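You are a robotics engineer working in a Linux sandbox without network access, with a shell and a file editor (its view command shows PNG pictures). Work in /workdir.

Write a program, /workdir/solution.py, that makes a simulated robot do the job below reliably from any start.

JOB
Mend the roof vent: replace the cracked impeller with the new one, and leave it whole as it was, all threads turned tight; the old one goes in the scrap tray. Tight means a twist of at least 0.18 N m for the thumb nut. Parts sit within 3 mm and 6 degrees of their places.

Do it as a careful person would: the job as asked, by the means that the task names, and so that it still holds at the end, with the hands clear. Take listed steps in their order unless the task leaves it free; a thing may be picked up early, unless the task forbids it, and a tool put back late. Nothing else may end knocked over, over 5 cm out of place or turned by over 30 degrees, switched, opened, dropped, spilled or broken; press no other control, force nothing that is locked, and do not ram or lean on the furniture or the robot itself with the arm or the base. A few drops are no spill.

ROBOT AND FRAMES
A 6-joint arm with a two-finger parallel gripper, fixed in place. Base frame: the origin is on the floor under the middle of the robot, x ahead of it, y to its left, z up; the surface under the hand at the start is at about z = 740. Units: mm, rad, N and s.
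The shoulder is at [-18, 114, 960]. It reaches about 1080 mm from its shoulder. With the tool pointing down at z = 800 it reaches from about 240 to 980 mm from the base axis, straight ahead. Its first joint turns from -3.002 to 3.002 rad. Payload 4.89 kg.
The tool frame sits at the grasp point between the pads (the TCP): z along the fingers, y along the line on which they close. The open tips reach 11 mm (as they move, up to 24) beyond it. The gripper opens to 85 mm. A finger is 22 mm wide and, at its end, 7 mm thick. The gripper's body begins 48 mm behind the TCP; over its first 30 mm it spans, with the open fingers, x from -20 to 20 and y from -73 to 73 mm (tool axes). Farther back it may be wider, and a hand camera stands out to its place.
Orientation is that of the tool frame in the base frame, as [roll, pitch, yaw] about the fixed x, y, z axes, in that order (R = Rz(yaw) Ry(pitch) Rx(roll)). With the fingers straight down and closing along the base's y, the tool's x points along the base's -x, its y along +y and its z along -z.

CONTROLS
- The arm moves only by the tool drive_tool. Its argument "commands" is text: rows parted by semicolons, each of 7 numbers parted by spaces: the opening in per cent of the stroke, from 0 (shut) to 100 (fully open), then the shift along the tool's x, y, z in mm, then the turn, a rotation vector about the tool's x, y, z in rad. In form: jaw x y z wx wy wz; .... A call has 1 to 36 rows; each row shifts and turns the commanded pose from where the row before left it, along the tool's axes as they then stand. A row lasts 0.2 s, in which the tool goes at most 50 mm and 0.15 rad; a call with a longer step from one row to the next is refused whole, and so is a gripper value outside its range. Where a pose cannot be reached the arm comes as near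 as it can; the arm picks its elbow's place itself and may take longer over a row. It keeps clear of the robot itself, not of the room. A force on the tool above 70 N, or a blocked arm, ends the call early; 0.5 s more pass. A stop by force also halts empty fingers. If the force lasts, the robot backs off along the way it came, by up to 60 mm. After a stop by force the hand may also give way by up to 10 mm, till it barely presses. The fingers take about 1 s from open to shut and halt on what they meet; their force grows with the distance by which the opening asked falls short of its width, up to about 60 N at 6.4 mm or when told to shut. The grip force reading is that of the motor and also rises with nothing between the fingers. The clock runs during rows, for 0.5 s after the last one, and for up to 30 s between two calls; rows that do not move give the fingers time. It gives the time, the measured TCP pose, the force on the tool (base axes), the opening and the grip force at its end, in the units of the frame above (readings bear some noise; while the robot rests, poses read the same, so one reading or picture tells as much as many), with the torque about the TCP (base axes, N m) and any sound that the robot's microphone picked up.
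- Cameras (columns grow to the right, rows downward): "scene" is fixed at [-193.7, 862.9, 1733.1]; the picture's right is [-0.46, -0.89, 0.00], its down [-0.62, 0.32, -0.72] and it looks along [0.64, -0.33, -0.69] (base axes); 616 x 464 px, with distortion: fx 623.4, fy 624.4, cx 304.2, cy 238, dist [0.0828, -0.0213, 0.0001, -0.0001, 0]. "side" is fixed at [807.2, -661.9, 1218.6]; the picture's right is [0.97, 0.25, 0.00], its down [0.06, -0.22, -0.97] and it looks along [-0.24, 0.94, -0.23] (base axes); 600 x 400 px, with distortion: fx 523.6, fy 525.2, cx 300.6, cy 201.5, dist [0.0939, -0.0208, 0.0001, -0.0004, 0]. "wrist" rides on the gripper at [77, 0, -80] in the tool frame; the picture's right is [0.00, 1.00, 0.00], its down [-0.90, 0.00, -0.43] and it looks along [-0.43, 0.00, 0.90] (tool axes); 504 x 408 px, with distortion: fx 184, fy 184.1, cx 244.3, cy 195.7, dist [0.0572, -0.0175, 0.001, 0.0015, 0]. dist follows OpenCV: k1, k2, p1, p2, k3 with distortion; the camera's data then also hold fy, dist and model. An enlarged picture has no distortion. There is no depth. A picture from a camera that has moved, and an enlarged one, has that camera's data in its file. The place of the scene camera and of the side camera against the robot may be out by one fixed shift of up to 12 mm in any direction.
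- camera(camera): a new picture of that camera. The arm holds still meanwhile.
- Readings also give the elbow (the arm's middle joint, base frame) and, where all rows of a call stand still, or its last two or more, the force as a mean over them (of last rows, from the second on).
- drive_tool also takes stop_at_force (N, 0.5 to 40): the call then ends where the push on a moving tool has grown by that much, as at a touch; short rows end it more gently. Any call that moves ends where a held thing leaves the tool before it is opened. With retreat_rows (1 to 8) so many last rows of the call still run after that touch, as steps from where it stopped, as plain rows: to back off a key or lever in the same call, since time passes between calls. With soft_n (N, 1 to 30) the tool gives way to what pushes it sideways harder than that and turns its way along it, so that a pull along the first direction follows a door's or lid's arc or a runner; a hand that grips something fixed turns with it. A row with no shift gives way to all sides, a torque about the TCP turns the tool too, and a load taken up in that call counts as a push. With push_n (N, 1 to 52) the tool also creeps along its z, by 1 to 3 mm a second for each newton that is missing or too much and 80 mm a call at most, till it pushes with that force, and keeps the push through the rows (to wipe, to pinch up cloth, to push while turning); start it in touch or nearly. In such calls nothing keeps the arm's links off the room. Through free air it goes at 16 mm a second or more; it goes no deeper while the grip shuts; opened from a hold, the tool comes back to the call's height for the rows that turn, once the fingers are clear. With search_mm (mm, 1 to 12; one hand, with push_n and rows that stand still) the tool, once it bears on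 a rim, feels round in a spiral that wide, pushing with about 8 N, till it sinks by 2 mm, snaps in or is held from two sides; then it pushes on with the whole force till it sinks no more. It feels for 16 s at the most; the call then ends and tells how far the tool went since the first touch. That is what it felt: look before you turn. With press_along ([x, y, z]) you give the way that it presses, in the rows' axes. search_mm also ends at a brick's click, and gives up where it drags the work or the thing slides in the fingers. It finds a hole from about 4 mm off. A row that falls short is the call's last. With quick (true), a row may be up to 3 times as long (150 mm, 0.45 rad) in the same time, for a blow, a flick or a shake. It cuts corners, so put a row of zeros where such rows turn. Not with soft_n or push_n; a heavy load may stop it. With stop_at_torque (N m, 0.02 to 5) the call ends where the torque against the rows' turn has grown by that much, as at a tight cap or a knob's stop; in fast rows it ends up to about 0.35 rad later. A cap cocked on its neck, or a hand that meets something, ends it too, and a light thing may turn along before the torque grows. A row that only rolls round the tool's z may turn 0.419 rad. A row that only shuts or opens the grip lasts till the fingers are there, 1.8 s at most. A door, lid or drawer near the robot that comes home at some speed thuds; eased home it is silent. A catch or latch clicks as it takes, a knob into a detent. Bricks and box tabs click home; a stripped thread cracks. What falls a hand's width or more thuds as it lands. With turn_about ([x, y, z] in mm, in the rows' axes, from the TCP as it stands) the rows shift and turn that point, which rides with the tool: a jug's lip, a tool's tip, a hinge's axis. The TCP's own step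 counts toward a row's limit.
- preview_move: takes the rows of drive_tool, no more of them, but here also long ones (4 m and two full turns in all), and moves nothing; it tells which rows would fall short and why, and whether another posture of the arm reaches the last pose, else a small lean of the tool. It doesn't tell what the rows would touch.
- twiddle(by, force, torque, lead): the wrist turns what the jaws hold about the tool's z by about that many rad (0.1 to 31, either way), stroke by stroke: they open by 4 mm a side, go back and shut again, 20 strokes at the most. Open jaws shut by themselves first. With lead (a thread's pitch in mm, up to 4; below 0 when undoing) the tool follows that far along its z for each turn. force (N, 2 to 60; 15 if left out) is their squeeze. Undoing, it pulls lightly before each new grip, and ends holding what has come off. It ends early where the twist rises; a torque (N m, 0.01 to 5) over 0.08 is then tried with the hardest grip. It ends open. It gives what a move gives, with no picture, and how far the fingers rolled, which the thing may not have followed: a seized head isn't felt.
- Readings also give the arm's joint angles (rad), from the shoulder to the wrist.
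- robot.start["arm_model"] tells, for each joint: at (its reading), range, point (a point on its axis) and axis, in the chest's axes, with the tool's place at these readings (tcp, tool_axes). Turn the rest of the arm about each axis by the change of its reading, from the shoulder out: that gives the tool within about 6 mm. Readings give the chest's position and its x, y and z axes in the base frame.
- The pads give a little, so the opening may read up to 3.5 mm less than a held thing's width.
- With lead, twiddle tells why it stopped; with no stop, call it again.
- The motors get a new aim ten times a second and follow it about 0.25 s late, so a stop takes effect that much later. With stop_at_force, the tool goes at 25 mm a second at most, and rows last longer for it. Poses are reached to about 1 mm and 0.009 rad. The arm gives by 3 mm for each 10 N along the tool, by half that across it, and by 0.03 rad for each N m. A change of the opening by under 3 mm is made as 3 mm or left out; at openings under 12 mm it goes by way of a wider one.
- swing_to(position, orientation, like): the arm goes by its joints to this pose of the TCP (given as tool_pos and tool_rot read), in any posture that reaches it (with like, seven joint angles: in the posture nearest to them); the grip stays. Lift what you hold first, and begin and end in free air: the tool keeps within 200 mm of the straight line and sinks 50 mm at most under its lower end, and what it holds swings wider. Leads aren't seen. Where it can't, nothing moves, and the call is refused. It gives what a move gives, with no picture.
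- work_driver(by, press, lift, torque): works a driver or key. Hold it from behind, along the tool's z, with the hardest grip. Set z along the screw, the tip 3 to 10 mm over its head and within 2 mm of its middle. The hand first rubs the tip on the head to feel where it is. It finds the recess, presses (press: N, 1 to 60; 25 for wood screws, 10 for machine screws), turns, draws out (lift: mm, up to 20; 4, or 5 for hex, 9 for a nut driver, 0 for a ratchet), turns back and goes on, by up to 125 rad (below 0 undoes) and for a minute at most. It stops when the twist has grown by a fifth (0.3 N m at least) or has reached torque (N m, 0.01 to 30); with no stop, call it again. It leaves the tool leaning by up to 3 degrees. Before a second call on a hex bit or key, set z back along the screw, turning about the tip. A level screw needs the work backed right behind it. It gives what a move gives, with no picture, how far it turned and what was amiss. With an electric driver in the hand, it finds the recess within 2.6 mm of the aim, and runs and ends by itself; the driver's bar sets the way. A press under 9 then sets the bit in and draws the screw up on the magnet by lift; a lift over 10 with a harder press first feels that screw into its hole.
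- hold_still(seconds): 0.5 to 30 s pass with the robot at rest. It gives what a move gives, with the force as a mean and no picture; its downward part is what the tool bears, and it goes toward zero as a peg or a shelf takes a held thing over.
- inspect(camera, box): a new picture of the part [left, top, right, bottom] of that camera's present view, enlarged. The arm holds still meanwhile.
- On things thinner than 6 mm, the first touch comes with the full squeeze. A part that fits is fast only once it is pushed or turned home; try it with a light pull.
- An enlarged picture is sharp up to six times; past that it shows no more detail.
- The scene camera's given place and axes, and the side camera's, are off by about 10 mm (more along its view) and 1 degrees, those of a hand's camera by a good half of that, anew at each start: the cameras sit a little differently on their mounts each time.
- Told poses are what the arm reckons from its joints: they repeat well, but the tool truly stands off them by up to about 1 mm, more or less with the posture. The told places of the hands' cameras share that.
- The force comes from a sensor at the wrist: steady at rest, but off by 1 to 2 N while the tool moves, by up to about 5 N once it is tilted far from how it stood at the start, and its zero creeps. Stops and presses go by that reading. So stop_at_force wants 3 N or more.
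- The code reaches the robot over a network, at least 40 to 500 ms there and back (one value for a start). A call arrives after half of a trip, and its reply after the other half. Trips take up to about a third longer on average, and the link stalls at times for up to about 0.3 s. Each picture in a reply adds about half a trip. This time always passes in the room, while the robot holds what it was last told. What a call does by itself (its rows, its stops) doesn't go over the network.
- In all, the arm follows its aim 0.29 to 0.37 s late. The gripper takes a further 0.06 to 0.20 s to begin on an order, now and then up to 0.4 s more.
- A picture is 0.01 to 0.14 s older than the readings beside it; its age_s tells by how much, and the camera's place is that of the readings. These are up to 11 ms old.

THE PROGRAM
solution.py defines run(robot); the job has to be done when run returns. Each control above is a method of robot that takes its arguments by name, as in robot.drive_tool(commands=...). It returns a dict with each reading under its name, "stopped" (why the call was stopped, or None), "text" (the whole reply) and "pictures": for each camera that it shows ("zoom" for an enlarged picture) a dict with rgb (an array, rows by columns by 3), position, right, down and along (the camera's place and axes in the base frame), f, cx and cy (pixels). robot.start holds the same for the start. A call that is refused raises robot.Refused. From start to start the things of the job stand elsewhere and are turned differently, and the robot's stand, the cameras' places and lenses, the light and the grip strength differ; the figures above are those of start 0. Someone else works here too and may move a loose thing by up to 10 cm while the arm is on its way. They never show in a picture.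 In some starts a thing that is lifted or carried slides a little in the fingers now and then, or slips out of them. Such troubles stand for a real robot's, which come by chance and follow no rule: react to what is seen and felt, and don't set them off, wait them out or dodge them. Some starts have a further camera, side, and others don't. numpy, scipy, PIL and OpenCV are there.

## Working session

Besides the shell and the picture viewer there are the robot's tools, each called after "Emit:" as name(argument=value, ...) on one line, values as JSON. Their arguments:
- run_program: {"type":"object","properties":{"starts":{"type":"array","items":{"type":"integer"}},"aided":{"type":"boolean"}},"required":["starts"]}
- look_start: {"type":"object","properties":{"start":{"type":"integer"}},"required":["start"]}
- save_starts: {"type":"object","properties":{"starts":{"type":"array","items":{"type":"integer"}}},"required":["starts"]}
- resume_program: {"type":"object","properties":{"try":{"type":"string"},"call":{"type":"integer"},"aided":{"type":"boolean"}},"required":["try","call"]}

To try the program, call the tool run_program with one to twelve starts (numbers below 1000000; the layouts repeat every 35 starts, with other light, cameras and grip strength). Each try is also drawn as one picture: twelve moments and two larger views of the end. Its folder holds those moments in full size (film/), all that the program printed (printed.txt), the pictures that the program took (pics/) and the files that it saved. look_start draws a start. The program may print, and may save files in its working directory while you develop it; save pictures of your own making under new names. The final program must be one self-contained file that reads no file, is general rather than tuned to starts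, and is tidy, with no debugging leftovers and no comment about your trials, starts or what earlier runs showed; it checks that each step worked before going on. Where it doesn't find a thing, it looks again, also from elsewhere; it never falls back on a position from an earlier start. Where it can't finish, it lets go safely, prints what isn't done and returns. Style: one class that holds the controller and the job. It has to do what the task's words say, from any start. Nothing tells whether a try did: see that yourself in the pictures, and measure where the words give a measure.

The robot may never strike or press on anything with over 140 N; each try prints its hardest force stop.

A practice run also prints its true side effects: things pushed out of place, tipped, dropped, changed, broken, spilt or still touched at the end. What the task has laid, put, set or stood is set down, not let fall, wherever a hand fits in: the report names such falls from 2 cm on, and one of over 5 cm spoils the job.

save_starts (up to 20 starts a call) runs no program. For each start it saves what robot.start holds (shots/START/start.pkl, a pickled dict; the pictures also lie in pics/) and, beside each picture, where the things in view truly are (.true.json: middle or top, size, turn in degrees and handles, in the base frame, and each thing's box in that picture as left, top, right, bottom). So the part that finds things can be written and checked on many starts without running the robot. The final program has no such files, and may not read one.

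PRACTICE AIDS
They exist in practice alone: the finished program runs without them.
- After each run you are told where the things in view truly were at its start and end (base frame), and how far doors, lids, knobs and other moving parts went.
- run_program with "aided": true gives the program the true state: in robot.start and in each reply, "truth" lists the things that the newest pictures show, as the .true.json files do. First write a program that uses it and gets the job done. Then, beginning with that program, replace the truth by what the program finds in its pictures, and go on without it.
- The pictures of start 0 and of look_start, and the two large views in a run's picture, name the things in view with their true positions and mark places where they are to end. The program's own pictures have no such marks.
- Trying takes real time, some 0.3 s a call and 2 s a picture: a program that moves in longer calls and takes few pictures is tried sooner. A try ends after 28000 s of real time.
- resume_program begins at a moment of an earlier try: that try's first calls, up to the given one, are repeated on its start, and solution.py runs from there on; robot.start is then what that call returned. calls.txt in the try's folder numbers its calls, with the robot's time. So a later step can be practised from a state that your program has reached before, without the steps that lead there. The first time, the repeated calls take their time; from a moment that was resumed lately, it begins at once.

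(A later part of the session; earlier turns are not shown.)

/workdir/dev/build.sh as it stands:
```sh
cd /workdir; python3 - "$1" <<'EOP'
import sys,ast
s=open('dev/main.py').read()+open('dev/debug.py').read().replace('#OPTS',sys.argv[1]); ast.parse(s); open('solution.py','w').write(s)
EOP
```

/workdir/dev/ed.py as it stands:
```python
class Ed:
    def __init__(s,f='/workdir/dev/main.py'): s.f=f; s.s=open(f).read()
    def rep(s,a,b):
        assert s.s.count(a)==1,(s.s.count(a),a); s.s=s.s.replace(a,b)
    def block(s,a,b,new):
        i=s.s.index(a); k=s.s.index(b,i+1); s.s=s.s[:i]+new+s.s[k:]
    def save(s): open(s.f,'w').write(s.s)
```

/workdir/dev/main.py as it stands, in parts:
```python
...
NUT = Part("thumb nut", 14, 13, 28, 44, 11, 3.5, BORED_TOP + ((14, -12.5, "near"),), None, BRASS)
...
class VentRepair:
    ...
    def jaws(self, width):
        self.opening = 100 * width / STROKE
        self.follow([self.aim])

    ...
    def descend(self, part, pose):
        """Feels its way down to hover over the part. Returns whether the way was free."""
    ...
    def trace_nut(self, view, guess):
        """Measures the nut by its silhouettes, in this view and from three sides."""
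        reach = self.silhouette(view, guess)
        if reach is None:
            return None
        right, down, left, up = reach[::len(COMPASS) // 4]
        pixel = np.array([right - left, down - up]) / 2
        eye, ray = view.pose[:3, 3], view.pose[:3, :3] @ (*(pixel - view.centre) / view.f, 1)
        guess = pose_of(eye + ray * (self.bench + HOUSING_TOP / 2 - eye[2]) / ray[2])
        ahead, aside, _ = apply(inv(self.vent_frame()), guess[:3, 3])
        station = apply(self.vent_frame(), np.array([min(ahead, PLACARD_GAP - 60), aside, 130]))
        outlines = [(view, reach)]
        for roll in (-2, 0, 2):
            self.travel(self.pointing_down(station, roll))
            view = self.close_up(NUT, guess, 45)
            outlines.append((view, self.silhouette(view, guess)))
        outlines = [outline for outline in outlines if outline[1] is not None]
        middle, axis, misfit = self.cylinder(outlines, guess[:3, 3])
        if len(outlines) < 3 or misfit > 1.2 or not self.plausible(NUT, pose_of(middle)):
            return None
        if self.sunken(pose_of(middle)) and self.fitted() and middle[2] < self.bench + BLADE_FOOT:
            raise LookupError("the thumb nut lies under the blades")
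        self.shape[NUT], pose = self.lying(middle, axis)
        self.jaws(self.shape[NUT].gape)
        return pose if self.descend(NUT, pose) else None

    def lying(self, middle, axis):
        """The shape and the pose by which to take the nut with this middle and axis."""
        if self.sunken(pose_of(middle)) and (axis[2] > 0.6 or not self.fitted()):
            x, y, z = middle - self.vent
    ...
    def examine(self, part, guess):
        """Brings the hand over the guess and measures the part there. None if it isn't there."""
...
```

```bash
cd /workdir/runs/033_start159; awk '/BRING thumb nut screw_on/{p=1} p' log.txt | cut -c1-230 | head -130
```

```text
==== BRING thumb nut screw_on call 199
200 t365.6 let_go/rise/move [525.6, 578.3, 868.5] [3.142, 0.005, -2.428] F [-0.2, 0.0, 0.1] Tz 0.0 w 45.2
201 t368.0 stand_back/travel/move [430.9, 460.8, 1019.2] [-3.138, 0.0, -2.475] F [-0.4, 0.2, -0.1] Tz -0.02 w 45.2
  TRAY False [653.33 436.95 739.5 ] tilt 0.0 yaw 45.8 None
203 t369.3 bring/find/jaws [431.0, 460.9, 1019.1] [-3.138, 0.0, -2.475] F [-0.4, 0.4, -0.2] Tz -0.01 w 45.2
204 t372.7 examine/travel/move [385.2, 663.1, 809.4] [3.14, 0.002, -2.211] F [-0.1, 0.2, -0.1] Tz 0.01 w 45.2
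  MATCH#36 205 thumb nut wrist held=False guess [385.09 662.4  752.52] -> None cpu 0.2 None
  MATCH#37 205 thumb nut wrist held=False guess [385.09 662.4  752.52] -> None cpu 0.2 None
206 t375.8 scout/travel/move [349.1, 614.8, 939.3] [3.141, 0.0, -2.211] F [0.0, 0.0, 0.0] Tz 0.0 w 45.2
  MATCH#38 207 thumb nut wrist held=False guess [385.09 662.4  752.52] -> None cpu 0.2 None
  MATCH#39 207 thumb nut wrist held=False guess [385.09 662.4  752.52] -> None cpu 0.2 None
208 t381.5 trace_nut/travel/move [449.8, 682.8, 870.1] [-3.141, -0.004, 2.025] F [-0.1, 0.2, 0.0] Tz 0.02 w 45.2
210 t386.8 trace_nut/travel/move [449.8, 682.8, 870.1] [3.141, 0.004, -2.263] F [-0.2, -0.2, 0.0] Tz 0.01 w 45.2
212 t392.1 trace_nut/travel/move [450.0, 682.8, 869.9] [-3.14, 0.002, -0.262] F [-0.9, 0.2, 0.5] Tz 0.0 w 45.2
  CYL#40 213 views 4 mid [-51.14 130.55   6.43] tilt 14 misfit 0.45 None
214 t393.7 scout/trace_nut/jaws [450.0, 682.8, 869.9] [-3.14, 0.002, -0.262] F [-0.8, 0.0, 0.3] Tz 0.01 w 45.2
215 t398.5 descend/travel/move [477.9, 705.4, 869.6] [2.911, 0.047, -1.974] F [0.1, -0.6, -0.1] Tz 0.01 w 45.2
216 t401.9 trace_nut/descend/feel [478.2, 705.6, 809.0] [2.911, 0.047, -1.974] F [-0.1, -0.4, 0.2] Tz -0.01 w 45.2
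  TAKE thumb nut  [475.46 706.64 752.24] tilt 13.6 yaw -0.0
217 t403.2 take/grasp/move [487.0, 699.5, 808.2] [2.911, 0.047, -1.972] F [0.4, -0.1, 0.4] Tz 0.03 w 45.2
218 t407.3 take/grasp/feel [478.4, 705.5, 767.3] [2.911, 0.047, -1.974] F [0.2, -0.3, 0.2] Tz 0.02 w 45.2 stopped in row 16: the force on the tool changed by as much as was asked; t
219 t408.9 grasp/close_on/jaws [478.6, 705.5, 767.8] [2.911, 0.047, -1.974] F [-0.1, 0.3, 0.9] Tz 0.02 w 28.8
  MATCH#41 220 thumb nut wrist held=True guess [475.46 706.64 752.24] -> q 0.68 n 103 [473.58 707.08 754.03] tilt 8.2 yaw 0.4 cpu 0.3 None
  GRIP thumb nut True pos [ 1.17  1.96 14.56] change [ 0.25  2.26 -1.32] rot [19.22  8.53 -0.02]
221 t412.6 lower_onto_vent/travel/move [530.9, 573.2, 857.8] [2.807, 0.145, -2.147] F [0.3, -0.3, -0.6] Tz 0.05 w 28.8
222 t414.7 start_thread/lower_onto_vent/feel [531.1, 573.3, 852.1] [2.807, 0.145, -2.147] F [0.2, -0.6, 0.2] Tz 0.01 w 28.8 stopped in row 7: the force on the tool changed by as much as was asked; th
  MATCH#42 223 thumb nut wrist held=True guess [525.94 577.54 838.96] -> q 0.71 n 113 [526.55 579.86 835.61] tilt 9.8 yaw -8.0 cpu 0.3 None
  GRIP thumb nut True pos [-0.61  1.48 18.25] change [-1.78 -0.48  3.69] rot [-7.78 -6.05 -0.9 ]
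224 t416.6 start_thread/lower_onto_vent/move [531.0, 573.3, 860.6] [2.807, 0.145, -2.147] F [0.3, -0.4, -1.0] Tz 0.02 w 28.8
225 t418.2 lower_onto_vent/travel/move [529.7, 573.7, 862.0] [2.943, 0.042, -2.142] F [0.1, -0.4, -0.3] Tz 0.01 w 28.8
226 t420.8 start_thread/lower_onto_vent/feel [529.2, 573.6, 851.5] [2.943, 0.042, -2.142] F [0.1, -0.6, -0.2] Tz 0.0 w 28.4 stopped in row 9: the force on the tool changed by as much as was asked; th
  MATCH#43 227 thumb nut wrist held=True guess [525.68 577.46 833.94] -> q 0.90 n 134 [525.72 576.56 834.74] tilt 4.9 yaw -9.2 cpu 0.2 None
  GRIP thumb nut True pos [ 0.1   1.13 17.34] change [ 0.71 -0.35 -0.91] rot [-4.45  2.06  0.59]
228 t422.7 start_thread/bear_down/rest [529.3, 573.7, 851.5] [2.943, 0.042, -2.142] F [0.3, -0.8, -0.4] Tz 0.0 w 28.4
229 t424.1 start_thread/bear_down/nudge [529.2, 573.7, 851.5] [2.943, 0.042, -2.142] F [0.5, -0.7, -0.5] Tz 0.01 w 28.4
230 t425.4 start_thread/bear_down/nudge [529.3, 573.7, 851.5] [2.943, 0.042, -2.142] F [0.1, -0.3, 2.8] Tz 0.02 w 28.4
231 t430.6 screw_on/start_thread/spin [521.6, 579.1, 851.5] [2.938, 0.045, 1.138] F [2.0, -2.5, 3.3] Tz 0.01 w 28.4
232 t432.0 screw_on/start_thread/nudge [521.7, 579.2, 851.5] [2.938, 0.045, 1.138] F [2.4, -2.2, 1.0] Tz 0.0 w 28.4
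233 t433.4 start_thread/resists/rest [521.7, 579.2, 851.5] [2.938, 0.045, 1.138] F [2.3, -2.4, 0.8] Tz 0.01 w 28.4
234 t434.7 start_thread/resists/nudge [521.4, 579.2, 852.4] [2.937, 0.047, 1.138] F [2.6, -2.3, -1.2] Tz 0.0 w 28.4
235 t436.1 start_thread/resists/nudge [521.1, 580.3, 855.4] [2.941, 0.044, 1.143] F [-0.3, 0.4, -0.8] Tz -0.02 w 28.4
236 t437.4 start_thread/resists/nudge [520.8, 580.6, 857.1] [2.941, 0.044, 1.143] F [-0.6, 0.2, -0.3] Tz 0.0 w 28.4
237 t438.8 start_thread/resists/nudge [521.0, 580.4, 858.6] [2.941, 0.044, 1.143] F [-0.6, 0.3, -0.7] Tz 0.0 w 28.4
238 t446.8 screw_on/start_thread/spin [527.2, 581.9, 858.5] [2.939, 0.043, -0.145] F [-0.3, 0.0, -0.9] Tz 0.01 w 28.4
239 t448.2 screw_on/start_thread/spin [524.8, 581.9, 858.9] [2.937, 0.04, 0.272] F [-0.4, -0.3, -0.9] Tz -0.02 w 28.4
240 t450.2 screw_on/start_thread/feel [524.8, 581.5, 852.5] [2.939, 0.04, 0.271] F [0.0, -1.1, 0.1] Tz 0.01 w 28.0 stopped in row 7: the force on the tool changed by as much as was asked; th
241 t451.5 start_thread/bear_down/rest [524.9, 581.6, 852.5] [2.937, 0.042, 0.271] F [-0.8, -3.4, 0.5] Tz 0.0 w 28.0
242 t452.9 start_thread/bear_down/nudge [524.9, 581.6, 852.5] [2.937, 0.042, 0.271] F [-1.0, -3.2, 0.9] Tz 0.01 w 28.0
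243 t454.2 start_thread/bear_down/nudge [524.9, 581.6, 852.5] [2.937, 0.042, 0.271] F [-1.5, -3.7, 2.7] Tz 0.01 w 28.0
244 t455.6 start_thread/bear_down/nudge [524.9, 581.6, 852.5] [2.937, 0.042, 0.271] F [-2.0, -4.3, 4.5] Tz 0.01 w 28.0
245 t463.6 screw_on/start_thread/spin [520.7, 577.3, 852.7] [2.941, 0.049, 1.566] F [1.7, -2.0, 2.7] Tz -0.02 w 28.0
246 t464.9 screw_on/start_thread/spin [521.4, 579.2, 852.5] [2.936, 0.045, 1.154] F [2.7, -2.2, 2.6] Tz 0.02 w 28.0
247 t466.5 screw_on/start_thread/nudge [521.4, 579.2, 852.6] [2.936, 0.047, 1.154] F [2.8, -2.4, 0.7] Tz 0.01 w 28.0
248 t467.9 start_thread/resists/rest [521.4, 579.2, 852.6] [2.936, 0.047, 1.154] F [2.8, -2.8, 0.8] Tz 0.02 w 28.0
249 t469.2 start_thread/resists/nudge [521.4, 579.2, 852.8] [2.936, 0.047, 1.154] F [3.1, -2.0, -2.4] Tz 0.02 w 28.0
250 t470.6 start_thread/resists/nudge [521.0, 580.1, 856.3] [2.937, 0.045, 1.159] F [-0.8, 0.1, -1.1] Tz 0.0 w 28.0
251 t472.0 start_thread/resists/nudge [521.1, 580.3, 857.9] [2.937, 0.045, 1.159] F [-0.4, 0.5, -1.0] Tz -0.01 w 28.0
252 t473.3 start_thread/resists/nudge [521.2, 580.2, 859.7] [2.937, 0.045, 1.159] F [-0.9, 0.6, -0.9] Tz -0.01 w 28.0
253 t481.3 screw_on/start_thread/spin [526.9, 581.5, 859.8] [2.943, 0.042, -0.143] F [-0.3, 0.2, -0.5] Tz 0.01 w 28.0
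254 t482.7 screw_on/start_thread/spin [524.8, 582.0, 859.5] [2.941, 0.038, 0.271] F [-0.4, -0.1, -1.3] Tz 0.02 w 28.0
255 t484.7 screw_on/start_thread/feel [524.8, 581.4, 852.5] [2.939, 0.04, 0.269] F [-1.1, -3.0, 0.5] Tz 0.01 w 28.0 stopped in row 7: the force on the tool changed by as much as was asked; th
256 t486.1 start_thread/bear_down/rest [524.8, 581.4, 852.5] [2.939, 0.04, 0.269] F [-1.2, -2.8, 0.3] Tz 0.02 w 28.0
257 t487.4 start_thread/bear_down/nudge [524.8, 581.4, 852.5] [2.939, 0.04, 0.269] F [-1.2, -3.0, 0.3] Tz 0.02 w 28.0
258 t488.8 start_thread/bear_down/nudge [524.8, 581.4, 852.5] [2.939, 0.04, 0.269] F [-1.9, -3.7, 2.9] Tz 0.01 w 28.0
259 t490.2 start_thread/bear_down/nudge [524.8, 581.4, 852.5] [2.939, 0.04, 0.269] F [-1.7, -3.7, 2.9] Tz 0.02 w 28.0
260 t491.6 start_thread/bear_down/nudge [524.8, 581.4, 852.4] [2.941, 0.04, 0.269] F [-2.2, -4.4, 4.6] Tz 0.02 w 28.0
261 t499.6 screw_on/start_thread/spin [520.7, 577.2, 852.5] [2.943, 0.047, 1.569] F [0.0, -2.9, 4.2] Tz -0.02 w 28.0
262 t500.9 screw_on/start_thread/spin [521.6, 578.9, 852.5] [2.941, 0.044, 1.159] F [0.2, -2.7, 4.0] Tz 0.01 w 28.0
263 t502.5 screw_on/start_thread/nudge [521.6, 578.8, 852.7] [2.941, 0.042, 1.159] F [2.0, -0.6, -2.0] Tz 0.02 w 28.0
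264 t503.9 start_thread/resists/rest [521.6, 578.8, 852.9] [2.941, 0.042, 1.159] F [2.0, -0.2, -1.7] Tz 0.02 w 28.0
265 t505.2 start_thread/resists/nudge [520.7, 580.2, 855.0] [2.943, 0.042, 1.159] F [-0.6, 0.1, -1.0] Tz 0.01 w 28.0
266 t506.6 start_thread/resists/nudge [520.8, 580.2, 856.6] [2.943, 0.042, 1.159] F [-0.9, 0.3, -1.3] Tz 0.0 w 28.0
267 t508.0 start_thread/resists/nudge [520.7, 580.1, 858.4] [2.943, 0.042, 1.159] F [-0.6, -0.1, -1.1] Tz 0.03 w 28.0
268 t509.3 start_thread/resists/nudge [520.7, 579.0, 859.9] [2.943, 0.042, 1.159] F [-0.8, 0.7, -0.7] Tz 0.0 w 28.0
269 t517.3 screw_on/start_thread/spin [526.3, 581.3, 859.6] [2.943, 0.042, -0.146] F [-0.2, 0.2, -0.8] Tz 0.02 w 28.0
270 t518.7 screw_on/start_thread/spin [524.6, 581.7, 860.5] [2.941, 0.043, 0.272] F [-0.3, 0.0, -0.8] Tz 0.02 w 28.0
271 t520.8 screw_on/start_thread/feel [524.6, 581.5, 852.9] [2.943, 0.044, 0.269] F [0.3, -0.4, -0.1] Tz 0.02 w 28.0 stopped in row 7: the force on the tool changed by as much as was asked; th
PRINT Setback: the thumb nut did not take its thread
272 t522.1 let_go/resists/rest [524.6, 581.5, 852.9] [2.945, 0.044, 0.269] F [0.1, -0.3, -0.5] Tz 0.02 w 28.0
273 t523.5 let_go/resists/nudge [524.7, 581.6, 853.2] [2.941, 0.047, 0.269] F [-0.6, -2.6, -2.9] Tz 0.02 w 28.0
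274 t524.9 let_go/resists/nudge [524.5, 581.4, 855.7] [2.941, 0.044, 0.269] F [0.0, 0.1, -1.0] Tz 0.01 w 28.0
275 t526.2 let_go/resists/nudge [524.5, 581.7, 857.9] [2.941, 0.044, 0.269] F [0.0, 0.0, -1.4] Tz 0.0 w 28.0
276 t527.6 let_go/resists/nudge [524.4, 581.6, 859.6] [2.941, 0.044, 0.269] F [0.3, 0.4, -1.7] Tz -0.01 w 28.0
277 t529.0 let_go/rise/move [524.5, 581.6, 867.7] [2.941, 0.044, 0.269] F [-0.2, 0.5, -1.4] Tz -0.01 w 28.0
278 t532.0 carry_over/travel/move [340.8, 544.0, 815.0] [3.018, 0.077, 0.421] F [0.1, -0.2, -0.7] Tz 0.01 w 28.0
279 t534.2 park/set_down/feel [341.2, 544.1, 785.3] [3.018, 0.077, 0.421] F [0.1, -0.1, -0.6] Tz 0.01 w 28.0
280 t537.4 park/set_down/feel [340.9, 544.0, 771.0] [3.018, 0.077, 0.421] F [-0.3, -0.4, -0.3] Tz 0.03 w 28.0 stopped in row 13: the force on the tool changed by as much as was asked; t
  MATCH#44 281 thumb nut wrist held=True guess [341.12 540.53 753.98] -> q 0.86 n 128 [340.94 542.02 753.59] tilt 3.4 yaw 137.4 cpu 0.2 None
  GRIP thumb nut True pos [ 0.57 -0.33 17.51] change [ 0.48 -1.46  0.17] rot [-3.15  0.02  0.25]
282 t539.2 set_down/release/jaws [340.9, 544.0, 771.0] [3.018, 0.077, 0.421] F [-0.4, 0.1, -0.2] Tz 0.04 w 41.6
283 t540.9 let_go/rise/move [340.8, 544.0, 861.7] [3.018, 0.077, 0.421] F [0.0, 0.5, -0.3] Tz 0.01 w 41.6
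284 t542.5 bring/find/jaws [340.8, 544.0, 861.6] [3.018, 0.077, 0.421] F [0.1, 0.3, -0.4] Tz 0.0 w 44.8
285 t548.9 examine/travel/move [340.8, 541.5, 811.2] [3.14, 0.002, -2.269] F [0.3, 0.2, -0.2] Tz 0.02 w 44.8
  MATCH#45 286 thumb nut wrist held=False guess [340.94 542.02 753.59] -> q 0.91 n 138 [340.77 541.93 751.94] tilt 0.9 yaw 137.3 cpu 0.2 None
  MATCH#46 286 thumb nut wrist held=False guess [340.94 542.02 753.59] -> q 0.76 n 104 [340.82 542.   751.65] tilt 1.9 yaw 137.3 cpu 0.3 None
PRINT Taking the thumb nut again
  TAKE thumb nut  [340.59 541.7  752.47] tilt 0.0 yaw 0.0
287 t551.1 take/grasp/move [340.9, 541.7, 810.2] [3.14, 0.0, -2.269] F [0.3, -0.1, -0.3] Tz 0.02 w 44.8
288 t555.0 take/grasp/feel [340.3, 541.3, 764.6] [3.14, 0.0, -2.269] F [-0.4, 0.1, 0.0] Tz 0.01 w 44.8
289 t556.6 grasp/close_on/jaws [340.3, 541.3, 764.6] [3.14, 0.0, -2.269] F [-0.1, 0.1, 0.3] Tz 0.01 w 28.0
  MATCH#47 290 thumb nut wrist held=True guess [340.59 541.7  752.47] -> q 0.92 n 140 [339.95 542.07 752.68] tilt 0.7 yaw 0.0 cpu 0.3 None
  GRIP thumb nut True pos [-0.36  0.74 11.93] change [ 0.14  0.73 -0.21] rot [0.14 0.69 0.  ]
291 t560.7 lower_onto_vent/travel/move [525.1, 576.3, 856.7] [-3.141, 0.01, -2.426] F [-0.1, 0.1, -0.6] Tz 0.02 w 28.0
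292 t563.1 start_thread/lower_onto_vent/feel [525.1, 576.1, 846.2] [-3.141, 0.01, -2.426] F [-0.3, -0.1, 0.2] Tz 0.02 w 28.0 stopped in row 9: the force on the tool changed by as much as was asked; th
  MATCH#48 293 thumb nut wrist held=True guess [524.98 576.97 834.28] -> q 0.89 n 131 [525.26 577.09 833.79] tilt 0.1 yaw -9.0 cpu 0.3 None
  GRIP thumb nut True pos [-0.65  0.65 12.42] change [-0.28 -0.09  0.49] rot [-0.29 -0.03  0.  ]
294 t565.1 start_thread/bear_down/rest [525.1, 576.1, 846.2] [-3.141, 0.01, -2.426] F [-0.1, -0.2, 0.1] Tz 0.02 w 28.0
295 t566.4 start_thread/bear_down/nudge [525.1, 576.1, 846.2] [-3.141, 0.01, -2.426] F [-0.1, -0.1, 0.1] Tz 0.02 w 28.0
296 t567.8 start_thread/bear_down/nudge [525.1, 576.1, 846.2] [-3.141, 0.01, -2.426] F [-0.1, -0.2, 2.6] Tz 0.02 w 28.0
297 t569.2 start_thread/bear_down/nudge [525.1, 576.1, 846.2] [-3.141, 0.01, -2.426] F [-0.6, -0.7, 4.6] Tz 0.02 w 28.0
298 t573.9 screw_on/start_thread/spin [525.9, 577.1, 845.7] [3.142, 0.012, 1.151] F [2.0, -4.0, 2.8] Tz 0.05 w 28.0
299 t575.5 screw_on/start_thread/nudge [526.0, 577.2, 845.7] [3.142, 0.012, 1.15] F [2.5, -2.9, -1.3] Tz 0.05 w 28.0
300 t576.9 start_thread/resists/rest [526.0, 577.2, 845.7] [3.142, 0.012, 1.15] F [2.3, -2.4, -1.4] Tz 0.05 w 28.0
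301 t578.2 start_thread/resists/nudge [526.0, 577.2, 845.7] [3.142, 0.012, 1.15] F [2.4, -1.2, -3.5] Tz 0.04 w 28.0
302 t579.6 start_thread/resists/nudge [526.0, 577.2, 845.7] [3.141, 0.014, 1.15] F [4.4, -1.9, -7.6] Tz 0.03 w 28.0
303 t581.1 start_thread/resists/nudge [526.0, 577.2, 845.7] [-3.14, 0.014, 1.15] F [1.8, -2.0, -0.8] Tz 0.02 w 28.0
304 t582.9 regrip_nut/release/jaws [526.0, 577.1, 845.7] [-3.14, 0.014, 1.152] F [-0.2, -0.1, -0.2] Tz 0.01 w 37.6
305 t584.3 screw_on/regrip_nut/move [525.0, 577.3, 847.0] [-3.138, 0.004, 1.152] F [0.0, 0.0, -0.4] Tz 0.01 w 37.6
306 t587.8 screw_on/regrip_nut/spin [525.4, 577.1, 847.0] [3.141, 0.002, 0.272] F [0.1, -0.3, 0.0] Tz 0.0 w 37.6
307 t589.4 regrip_nut/close_on/jaws [525.8, 576.7, 847.0] [3.138, 0.003, 0.271] F [0.3, -3.2, 0.2] Tz 0.01 w 27.6
308 t592.6 bring/screw_on/spin [525.6, 577.0, 846.1] [3.14, 0.004, 1.956] F [-1.2, -3.5, 2.3] Tz 0.04 w 27.6
309 t594.2 regrip_nut/release/jaws [525.6, 577.0, 846.1] [3.14, 0.004, 1.956] F [-0.3, -0.3, -0.2] Tz 0.02 w 38.4
310 t595.5 screw_on/regrip_nut/move [525.8, 577.7, 845.0] [3.14, 0.004, 1.956] F [0.3, 0.1, -0.2] Tz 0.02 w 38.4
311 t598.7 screw_on/regrip_nut/spin [525.4, 577.5, 845.2] [3.14, 0.002, 0.27] F [-0.2, 0.4, -0.4] Tz 0.0 w 38.4
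312 t600.1 regrip_nut/close_on/jaws [525.8, 576.8, 845.3] [3.138, 0.002, 0.269] F [-0.1, -2.9, 0.1] Tz 0.01 w 28.0
313 t603.6 bring/screw_on/spin [525.5, 576.6, 844.4] [3.139, 0.002, 1.954] F [-1.2, -3.8, 2.6] Tz 0.02 w 28.0
314 t605.4 regrip_nut/release/jaws [525.5, 576.5, 844.4] [3.139, 0.002, 1.954] F [0.1, -0.1, 0.0] Tz 0.0 w 37.6
315 t606.8 screw_on/regrip_nut/move [525.5, 576.5, 844.4] [3.139, 0.002, 1.954] F [-0.1, -0.2, 0.0] Tz 0.0 w 37.6
316 t610.0 screw_on/regrip_nut/spin [525.5, 577.6, 844.3] [3.14, 0.002, 0.27] F [-0.2, -0.1, -0.2] Tz 0.01 w 37.6
317 t611.5 regrip_nut/close_on/jaws [525.6, 576.8, 844.5] [3.136, 0.002, 0.269] F [-0.1, -3.0, 0.0] Tz 0.0 w 28.0
```

```bash
cd /workdir/runs/033_start155; awk '/^118 /{p=1} /^180 /{p=0} p' log.txt | cut -c1-230 | grep -v "^[0-9]* t.*move " | head -70
```

```text
118 t231.1 unscrew/resists/nudge [668.2, 647.4, 849.0] [3.138, -0.002, 0.22] F [-0.1, -0.4, -0.7] Tz -0.02 w 27.2
119 t232.6 unscrew/resists/nudge [668.2, 647.5, 850.2] [3.138, -0.002, 0.22] F [-0.2, -0.5, -1.2] Tz 0.0 w 27.2
120 t234.1 unscrew/resists/nudge [668.4, 647.3, 852.2] [3.138, -0.002, 0.22] F [0.0, -0.3, -1.3] Tz -0.02 w 27.2
121 t235.6 unscrew/resists/nudge [668.2, 647.5, 854.0] [3.138, -0.002, 0.22] F [0.0, 0.0, -0.8] Tz -0.02 w 27.2
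122 t237.8 take/unscrew/spin [668.1, 647.8, 853.8] [3.14, 0.0, -2.477] F [0.1, -0.5, -0.7] Tz -0.03 w 27.2
PRINT Setback: the thumb nut slipped out of the fingers
125 t243.3 bring/find/jaws [517.3, 588.5, 865.3] [3.14, -0.002, -2.407] F [0.3, -0.8, 0.0] Tz 0.0 w 44.5
  MATCH#16 127 thumb nut wrist held=False guess [516.64 588.55 753.3 ] -> None cpu 0.3 None
  MATCH#17 127 thumb nut wrist held=False guess [516.64 588.55 753.3 ] -> q 0.86 n 114 [470.86 594.59 753.69] tilt 0.7 yaw 158.8 cpu 0.2 None
129 t253.8 scout/descend/feel [471.4, 595.0, 810.4] [-3.142, -0.003, -2.361] F [-0.5, -0.4, 0.0] Tz 0.0 w 44.5
  MATCH#18 131 thumb nut wrist held=False guess [470.86 594.59 753.69] -> q 0.60 n 93 [471.75 595.41 751.34] tilt 1.1 yaw 158.8 cpu 0.3 None
  MATCH#19 131 thumb nut wrist held=False guess [470.86 594.59 753.69] -> q 0.93 n 117 [470.91 594.59 753.4 ] tilt 0.7 yaw 158.8 cpu 0.2 None
PRINT Taking the thumb nut again
  TAKE thumb nut UPTURNED [470.94 594.62 753.31] tilt 0.0 yaw 0.0
133 t261.6 take/grasp/feel [471.9, 595.2, 764.5] [-3.142, -0.003, -2.361] F [-0.4, -0.7, 0.6] Tz -0.02 w 44.5
134 t263.2 grasp/close_on/jaws [471.7, 595.1, 764.7] [-3.138, 0.002, -2.362] F [-0.2, -0.6, 0.9] Tz 0.02 w 27.6
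  MATCH#20 135 thumb nut wrist held=True guess [470.94 594.62 753.31] -> q 0.94 n 115 [471.32 594.65 753.01] tilt 0.9 yaw 0.0 cpu 0.2 None
  GRIP thumb nut True pos [ 0.61 -0.01 11.69] change [-0.29 -0.25  0.3 ] rot [-0.19 -0.84  0.  ]
137 t269.4 stand_on_edge/set_down/feel [393.0, 569.2, 779.3] [-3.133, -0.01, -2.307] F [-0.5, -0.4, -0.9] Tz -0.02 w 27.6
138 t272.8 stand_on_edge/set_down/feel [393.2, 569.2, 764.9] [-3.133, -0.01, -2.307] F [0.1, -0.2, -0.1] Tz 0.0 w 27.2 stopped in row 13: the force on the tool changed by as much as was asked; t
  MATCH#21 139 thumb nut wrist held=True guess [392.8  568.59 753.22] -> q 0.95 n 116 [392.9  568.28 753.08] tilt 0.6 yaw 3.2 cpu 0.2 None
  GRIP thumb nut True pos [ 0.76 -0.29 11.83] change [ 0.15 -0.28  0.14] rot [ 0.08 -0.44  0.  ]
140 t274.9 set_down/release/jaws [393.3, 569.2, 764.9] [-3.133, -0.01, -2.307] F [0.2, 0.0, 0.1] Tz 0.0 w 42.4
141 t275.9 bring/stand_on_edge/jaws [393.3, 569.2, 764.9] [-3.133, -0.01, -2.307] F [0.0, -0.1, 0.2] Tz -0.01 w 42.4
143 t284.9 bring/stand_on_edge/feel [401.5, 560.6, 766.5] [3.131, -0.85, 2.382] F [0.7, 0.0, 0.5] Tz 0.03 w 42.4
144 t286.5 stand_on_edge/close_on/jaws [401.5, 560.6, 766.7] [3.131, -0.85, 2.382] F [0.4, -0.1, 0.7] Tz -0.01 w 27.2
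146 t294.5 stand_on_edge/lay_down/feel [382.0, 579.6, 769.5] [3.138, 0.55, 2.376] F [0.0, -0.6, 0.3] Tz 0.01 w 27.2 stopped in row 15: the force on the tool changed by as much as was asked; t
147 t295.9 lay_down/release/jaws [382.0, 579.6, 769.6] [3.138, 0.55, 2.376] F [0.5, -0.9, 0.0] Tz 0.01 w 42.0
150 t301.1 bring/find/jaws [366.5, 593.7, 862.1] [3.138, 0.55, 2.376] F [0.0, -0.7, -0.4] Tz 0.02 w 45.2
  MATCH#22 152 thumb nut wrist held=False guess [392.9  568.28 754.3 ] -> None cpu 0.3 None
  MATCH#23 152 thumb nut wrist held=False guess [392.9  568.28 754.3 ] -> None cpu 0.3 None
  CYL#24 158 views 4 mid [-276.49  -79.17   12.  ] tilt 88 misfit 0.49 None
159 t325.6 scout/trace_nut/jaws [387.4, 562.0, 870.6] [-3.14, 0.002, -0.3] F [-0.1, -0.3, 0.3] Tz -0.02 w 25.2
161 t333.5 trace_nut/descend/feel [392.3, 568.8, 825.2] [-3.14, 0.001, -2.354] F [-0.3, -0.6, 0.5] Tz -0.02 w 25.2
PRINT Taking the thumb nut again
  TAKE thumb nut EDGE [391.89 568.8  752.3 ] tilt 2.1 yaw -135.2
163 t339.0 take/grasp/feel [392.1, 568.1, 780.2] [-3.14, 0.001, -2.354] F [-0.2, -0.3, 0.9] Tz 0.01 w 25.2
164 t340.7 grasp/close_on/jaws [392.1, 568.1, 780.4] [-3.14, 0.002, -2.364] F [0.4, -0.2, 0.6] Tz 0.0 w 13.3
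  GRIP thumb nut False pos [-0.29  0.69 28.1 ] change [0. 0. 0.] rot [0. 0. 0.]
166 t348.8 topple/lay_down/feel [419.9, 567.9, 775.4] [-2.443, -0.002, -2.367] F [0.7, -0.4, 0.2] Tz -0.03 w 13.3 stopped in row 15: the force on the tool changed by as much as was asked; t
167 t350.1 lay_down/release/jaws [419.9, 567.9, 775.3] [-2.443, -0.002, -2.367] F [0.9, -0.7, 0.2] Tz -0.02 w 27.6
170 t354.8 bring/find/jaws [401.8, 585.9, 861.9] [-2.443, -0.002, -2.367] F [0.7, -0.8, 0.0] Tz -0.02 w 44.5
  MATCH#25 172 thumb nut wrist held=False guess [425.36 563.09 753.3 ] -> q 0.80 n 122 [426.87 563.49 752.08] tilt 0.9 yaw 44.6 cpu 0.3 None
  MATCH#26 172 thumb nut wrist held=False guess [425.36 563.09 753.3 ] -> q 0.79 n 116 [428.01 564.63 748.94] tilt 5.9 yaw 44.6 cpu 0.3 None
174 t366.5 scout/descend/feel [427.0, 563.7, 811.0] [-3.14, -0.002, -2.349] F [0.1, -0.6, 0.5] Tz -0.02 w 44.5
176 t369.5 travel/move/rest [426.9, 563.7, 811.1] [-3.14, -0.002, -2.349] F [0.0, -0.6, 0.3] Tz 0.0 w 44.5
  MATCH#27 178 thumb nut wrist held=False guess [426.87 563.49 752.08] -> q 0.88 n 134 [426.68 563.18 753.16] tilt 0.4 yaw 44.6 cpu 0.2 None
  MATCH#28 178 thumb nut wrist held=False guess [426.87 563.49 752.08] -> q 0.72 n 100 [426.9  563.41 752.45] tilt 2.1 yaw 44.6 cpu 0.3 None
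==== BRING cracked impeller scrap call 178
```

```bash
cd /workdir/dev; python3 - <<'E'
from ed import Ed
e=Ed()
e.rep('''        self.jaws(self.shape[NUT].gape)
        return pose if self.descend(NUT, pose) else None
''','''        self.jaws(self.shape[NUT].gape)
        if not self.descend(NUT, pose):
            return None
        exact = self.examine(NUT, pose) if self.shape[NUT].rings else None
        return pose if exact is None else exact
''')
e.save()
E
sh build.sh "EXP='drops';STEPS=(0,5);STATIC=(5,150)"; cd ../runs/033_start160; awk '/^30 /{p=1} /^62 /{p=0} p' log.txt | cut -c1-210
```

```text
30 t60.5 grasp/close_on/jaws [596.9, 646.3, 877.4] [-3.138, 0.002, -2.43] F [-1.2, 2.4, 0.6] Tz -0.02 w 30.0
  MATCH#10 31 cowl wrist held=True guess [597.51 646.18 872.43] -> q 0.95 n 147 [597.26 646.17 872.23] tilt 0.2 yaw -0.0 cpu 0.2 None
  GRIP cowl True pos [-0.17 -0.31  5.17] change [0.2  0.16 0.2 ] rot [ 0.02  0.02 -0.  ]
32 t62.6 take/pull_off/rest [596.9, 646.3, 877.4] [-3.138, 0.002, -2.43] F [-1.0, 2.5, 0.4] Tz -0.01 w 30.0
33 t64.7 take/pull_off/nudge [596.9, 646.3, 877.4] [-3.138, 0.002, -2.43] F [0.8, 5.2, -12.3] Tz -0.03 w 30.0
34 t66.7 take/pull_off/nudge [597.5, 646.0, 891.5] [-3.137, 0.002, -2.43] F [0.0, -0.3, -1.7] Tz -0.01 w 30.0 heard: pop
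35 t68.3 carry_over/travel/move [589.7, 633.1, 929.4] [-3.14, -0.003, -2.43] F [0.2, 0.5, -0.2] Tz -0.02 w 0.0 stopped in row 4: the held thing left the tool; the commanded pose is now t
PRINT Setback: the cowl slipped out of the fingers
36 t69.8 let_go/rise/move [589.7, 633.0, 929.5] [-3.138, -0.003, -2.43] F [0.2, 0.3, -0.2] Tz -0.02 w 0.0
37 t71.7 bring/find/jaws [589.7, 633.0, 929.5] [-3.138, -0.003, -2.43] F [0.4, 0.3, -0.1] Tz -0.03 w 45.6
38 t73.4 scout/travel/move [544.2, 594.0, 939.5] [-3.14, 0.002, -2.429] F [0.0, 0.0, -0.4] Tz -0.02 w 45.6
  MATCH#11 39 cowl wrist held=False guess [590.03 632.96 872.3 ] -> q 0.97 n 147 [597.66 645.97 873.33] tilt 0.2 yaw 0.0 cpu 0.2 None
40 t76.0 descend/travel/move [597.3, 645.8, 939.4] [-3.14, 0.0, -2.431] F [0.0, 0.1, 0.5] Tz -0.01 w 45.6
41 t77.7 scout/descend/feel [597.5, 645.8, 922.5] [-3.14, 0.0, -2.431] F [0.7, 0.1, 0.4] Tz 0.0 w 45.6
42 t79.2 examine/travel/move [597.6, 645.8, 922.7] [-3.14, 0.0, -2.421] F [0.5, 0.1, 0.4] Tz 0.0 w 45.6
  MATCH#12 43 cowl wrist held=False guess [597.66 645.97 873.33] -> q 0.97 n 179 [597.73 645.97 873.4 ] tilt 0.1 yaw -0.0 cpu 0.2 None
PRINT Taking the cowl again
  TAKE cowl  [597.73 645.97 873.4 ] tilt 0.1 yaw 0.0
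44 t81.5 take/grasp/move [597.6, 645.8, 922.7] [-3.14, 0.0, -2.423] F [0.5, 0.1, 0.4] Tz -0.01 w 45.6
45 t85.5 take/grasp/feel [597.7, 646.1, 877.6] [-3.14, 0.0, -2.423] F [0.2, 0.4, 0.4] Tz 0.0 w 45.6
46 t87.3 grasp/close_on/jaws [597.6, 646.2, 877.9] [-3.14, 0.0, -2.421] F [-0.7, 0.9, 1.0] Tz 0.0 w 30.0
  MATCH#13 47 cowl wrist held=True guess [597.73 645.97 873.4 ] -> q 0.92 n 144 [597.81 645.69 873.38] tilt 0.1 yaw 0.0 cpu 0.2 None
  GRIP cowl True pos [ 0.18 -0.51  4.52] change [ 0.13 -0.26  0.02] rot [-0.17  0.1   0.  ]
48 t89.4 take/pull_off/rest [597.6, 646.2, 877.9] [-3.14, 0.0, -2.423] F [-0.4, 1.0, 1.0] Tz -0.01 w 30.0
49 t91.5 take/pull_off/nudge [597.6, 646.0, 884.6] [-3.14, 0.0, -2.423] F [-0.2, -0.5, -1.4] Tz -0.03 w 30.0
50 t94.6 carry_over/travel/move [477.0, 446.4, 918.2] [3.14, -0.002, -2.541] F [-0.2, -0.5, 0.6] Tz -0.01 w 0.0 heard: thud stopped in row 12: the held thing left the tool; the commanded pose is now 
PRINT Setback: the cowl slipped out of the fingers
51 t96.2 let_go/rise/move [476.9, 446.5, 918.1] [3.14, -0.002, -2.541] F [0.0, -0.2, 0.5] Tz 0.0 w 0.0
52 t98.3 bring/find/jaws [476.9, 446.5, 918.1] [3.14, -0.002, -2.541] F [0.2, -0.5, 0.7] Tz -0.01 w 45.6
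53 t100.0 scout/travel/move [427.4, 411.9, 939.5] [3.14, -0.002, -2.541] F [0.4, 0.0, -0.3] Tz -0.02 w 45.6
  MATCH#14 54 cowl wrist held=False guess [477.13 445.88 824.3 ] -> q 0.68 n 126 [469.99 485.32 827.23] tilt 7.0 yaw -7.2 cpu 0.4 None
55 t102.8 descend/travel/move [470.1, 484.7, 939.3] [3.135, 0.122, -2.485] F [0.2, 0.0, -0.1] Tz 0.0 w 45.6
56 t106.3 scout/descend/feel [469.3, 485.4, 876.3] [3.135, 0.122, -2.485] F [0.5, 0.7, 0.2] Tz 0.0 w 45.6
57 t107.8 examine/travel/move [469.3, 485.4, 876.5] [3.135, 0.122, -2.485] F [0.3, 0.5, 0.2] Tz -0.01 w 45.6
  MATCH#15 58 cowl wrist held=False guess [469.99 485.32 827.23] -> q 0.98 n 183 [472.71 488.16 824.3 ] tilt 0.1 yaw -7.8 cpu 0.2 None
==== BRING thumb nut park call 58
59 t109.9 let_go/rise/move [469.3, 485.4, 876.5] [3.135, 0.122, -2.485] F [0.4, 0.7, 0.4] Tz -0.01 w 45.6
60 t112.2 stand_back/travel/move [500.9, 530.5, 1019.1] [3.138, 0.002, -2.459] F [-0.1, -0.4, 0.7] Tz -0.03 w 45.6
  TRAY True [725.44 509.99 739.3 ] tilt 0.0 yaw 45.8 None
```

Emit:
run_program(starts=[161,162,163,164,165,166], aided=true)

```text
start 161: the program ran to its end; ended at 590 s after 335 calls; force stops 0; side effects: none; picture: runs/034_start161/film.png
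truly, at the start (base frame, mm): new impeller middle [544.0, 712.0, 759.0], turned -81.0 degrees; vent cowl middle [633.0, 541.0, 831.0], turned -45.0 degrees; cracked impeller middle [634.0, 540.0, 795.0], turned -45.0 degrees; scrap top [760.0, 400.0, 744.0], turned -45.0 degrees
truly, at the end (base frame, mm): new impeller middle [632.0, 539.0, 795.0], turned -117.0 degrees; thumb nut middle [633.0, 541.0, 821.0], turned -37.0 degrees; vent cowl middle [460.0, 367.0, 783.0], turned -82.0 degrees; cracked impeller middle [762.0, 397.0, 763.0], turned -58.0 degrees; scrap top [760.0, 400.0, 744.0], turned -45.0 degrees; scrap tray middle [760.0, 400.0, 755.0], turned -45.0 degrees
[40 t70.6] DROP cowl 127 -> r 166 z 41 tilt 0
[57 t93.4]     True n[forced drop]
[285 t526.1] DROP cowl 49 -> r 249 z 42 tilt 149
[333 t584.2]     False n[forced drop]the cowl is nowhere to be seen

start 162: the program ran to its end; ended at 673 s after 351 calls; force stops 0; side effects: none; picture: runs/034_start162/film.png
truly, at the start (base frame, mm): new impeller middle [385.0, 648.0, 759.0], turned 76.0 degrees; vent cowl middle [598.0, 576.0, 831.0], turned -45.0 degrees; cracked impeller middle [598.0, 575.0, 795.0], turned -45.0 degrees; scrap top [725.0, 435.0, 744.0], turned -45.0 degrees
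truly, at the end (base frame, mm): new impeller middle [599.0, 577.0, 795.0], turned 26.0 degrees; thumb nut middle [598.0, 576.0, 821.0], turned -38.0 degrees; vent cowl middle [368.0, 419.0, 782.0], turned -69.0 degrees; cracked impeller middle [727.0, 431.0, 763.0], turned -59.0 degrees; scrap top [725.0, 435.0, 744.0], turned -45.0 degrees; scrap tray middle [725.0, 435.0, 755.0], turned -45.0 degrees; lock collar middle [792.0, 283.0, 748.0], turned -45.0 degrees
[40 t77.6] DROP cowl 56 -> r 50 z 81 tilt 33
[61 t113.4]     True n[forced drop]n
[303 t599.5] DROP cowl 6 -> r 278 z 42 tilt 180
[349 t665.3]     False n[forced drop]the cowl is nowhere to be seen

start 163: the program ran to its end; ended at 140 s after 94 calls; force stops 0; side effects: rv cowl on the floor; picture: runs/034_start163/film.png
truly, at the start (base frame, mm): new impeller middle [432.0, 525.0, 759.0], turned 85.0 degrees; vent cowl middle [598.0, 647.0, 831.0], turned -45.0 degrees; cracked impeller middle [598.0, 646.0, 795.0], turned -45.0 degrees; scrap top [725.0, 506.0, 744.0], turned -45.0 degrees
truly, at the end (base frame, mm): new impeller middle [432.0, 525.0, 759.0], turned 85.0 degrees; thumb nut middle [598.0, 647.0, 821.0], turned -45.0 degrees; vent cowl middle [-45.0, 891.0, 42.0], turned -65.0 degrees; cracked impeller middle [598.0, 646.0, 795.0], turned -45.0 degrees; scrap top [725.0, 506.0, 744.0], turned -45.0 degrees; scrap tray middle [725.0, 506.0, 755.0], turned -45.0 degrees; lock collar middle [792.0, 354.0, 748.0], turned -45.0 degrees; leaflet middle [813.0, 790.0, 873.0], turned -39.0 degrees
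[40 t71.4] DROP cowl 110 -> r 687 z -697 tilt 180
[92 t132.4]     False n[forced drop]the cowl is nowhere to be seen

start 164: the program ran to its end; ended at 137 s after 96 calls; force stops 0; side effects: rv cowl on the floor; picture: runs/034_start164/film.png
truly, at the start (base frame, mm): new impeller middle [570.0, 699.0, 759.0], turned 153.0 degrees; vent cowl middle [703.0, 541.0, 831.0], turned -45.0 degrees; cracked impeller middle [704.0, 540.0, 795.0], turned -45.0 degrees; scrap top [831.0, 400.0, 744.0], turned -45.0 degrees
truly, at the end (base frame, mm): new impeller middle [570.0, 699.0, 759.0], turned 153.0 degrees; thumb nut middle [703.0, 541.0, 821.0], turned -45.0 degrees; vent cowl middle [310.0, -9.0, 43.0], turned 65.0 degrees; cracked impeller middle [704.0, 540.0, 795.0], turned -45.0 degrees; scrap top [831.0, 400.0, 744.0], turned -45.0 degrees; scrap tray middle [831.0, 400.0, 755.0], turned -45.0 degrees
[40 t69.8] DROP cowl 33 -> r 677 z -698 tilt 149
[94 t130.7]     False n[forced drop]the cowl is nowhere to be seen

start 165: the program ran to its end; ended at 202 s after 100 calls; force stops 0; side effects: none; picture: runs/034_start165/film.png
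truly, at the start (base frame, mm): new impeller middle [469.0, 824.0, 759.0], turned -63.0 degrees; vent cowl middle [598.0, 647.0, 831.0], turned -45.0 degrees; cracked impeller middle [598.0, 646.0, 795.0], turned -45.0 degrees; scrap top [725.0, 506.0, 744.0], turned -45.0 degrees
truly, at the end (base frame, mm): new impeller middle [469.0, 824.0, 759.0], turned -63.0 degrees; thumb nut middle [598.0, 647.0, 821.0], turned -45.0 degrees; vent cowl middle [540.0, 326.0, 783.0], turned -45.0 degrees; cracked impeller middle [598.0, 646.0, 795.0], turned -45.0 degrees; scrap top [729.0, 506.0, 744.0], turned -45.0 degrees; scrap tray middle [729.0, 506.0, 755.0], turned -45.0 degrees; lock collar middle [792.0, 354.0, 748.0], turned -45.0 degrees; leaflet middle [791.0, 819.0, 873.0], turned -29.0 degrees
[41 t95.1] DROP cowl 102 -> r 323 z 43 tilt 149
[98 t190.6]     False n[forced drop]the cowl is nowhere to be seen

start 166: the program ran to its end; ended at 754 s after 381 calls; force stops 0; side effects: none; picture: runs/034_start166/film.png
truly, at the start (base frame, mm): new impeller middle [526.0, 637.0, 759.0], turned 75.0 degrees; vent cowl middle [668.0, 506.0, 831.0], turned -45.0 degrees; cracked impeller middle [669.0, 505.0, 795.0], turned -45.0 degrees; scrap top [795.0, 364.0, 744.0], turned -45.0 degrees
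truly, at the end (base frame, mm): new impeller middle [669.0, 506.0, 795.0], turned 27.0 degrees; thumb nut middle [668.0, 506.0, 821.0], turned -42.0 degrees; vent cowl middle [478.0, 302.0, 782.0], turned -32.0 degrees; cracked impeller middle [797.0, 361.0, 763.0], turned -58.0 degrees; scrap top [795.0, 364.0, 744.0], turned -45.0 degrees; scrap tray middle [795.0, 364.0, 755.0], turned -45.0 degrees; leaflet middle [813.0, 719.0, 873.0], turned -30.0 degrees
[40 t77.2] DROP cowl 6 -> r 44 z 83 tilt 30
[61 t112.8]     True n[forced drop]n
[329 t676.7] DROP cowl 63 -> r 280 z 42 tilt 180
[379 t748.3]     False n[forced drop]the cowl is nowhere to be seen
```

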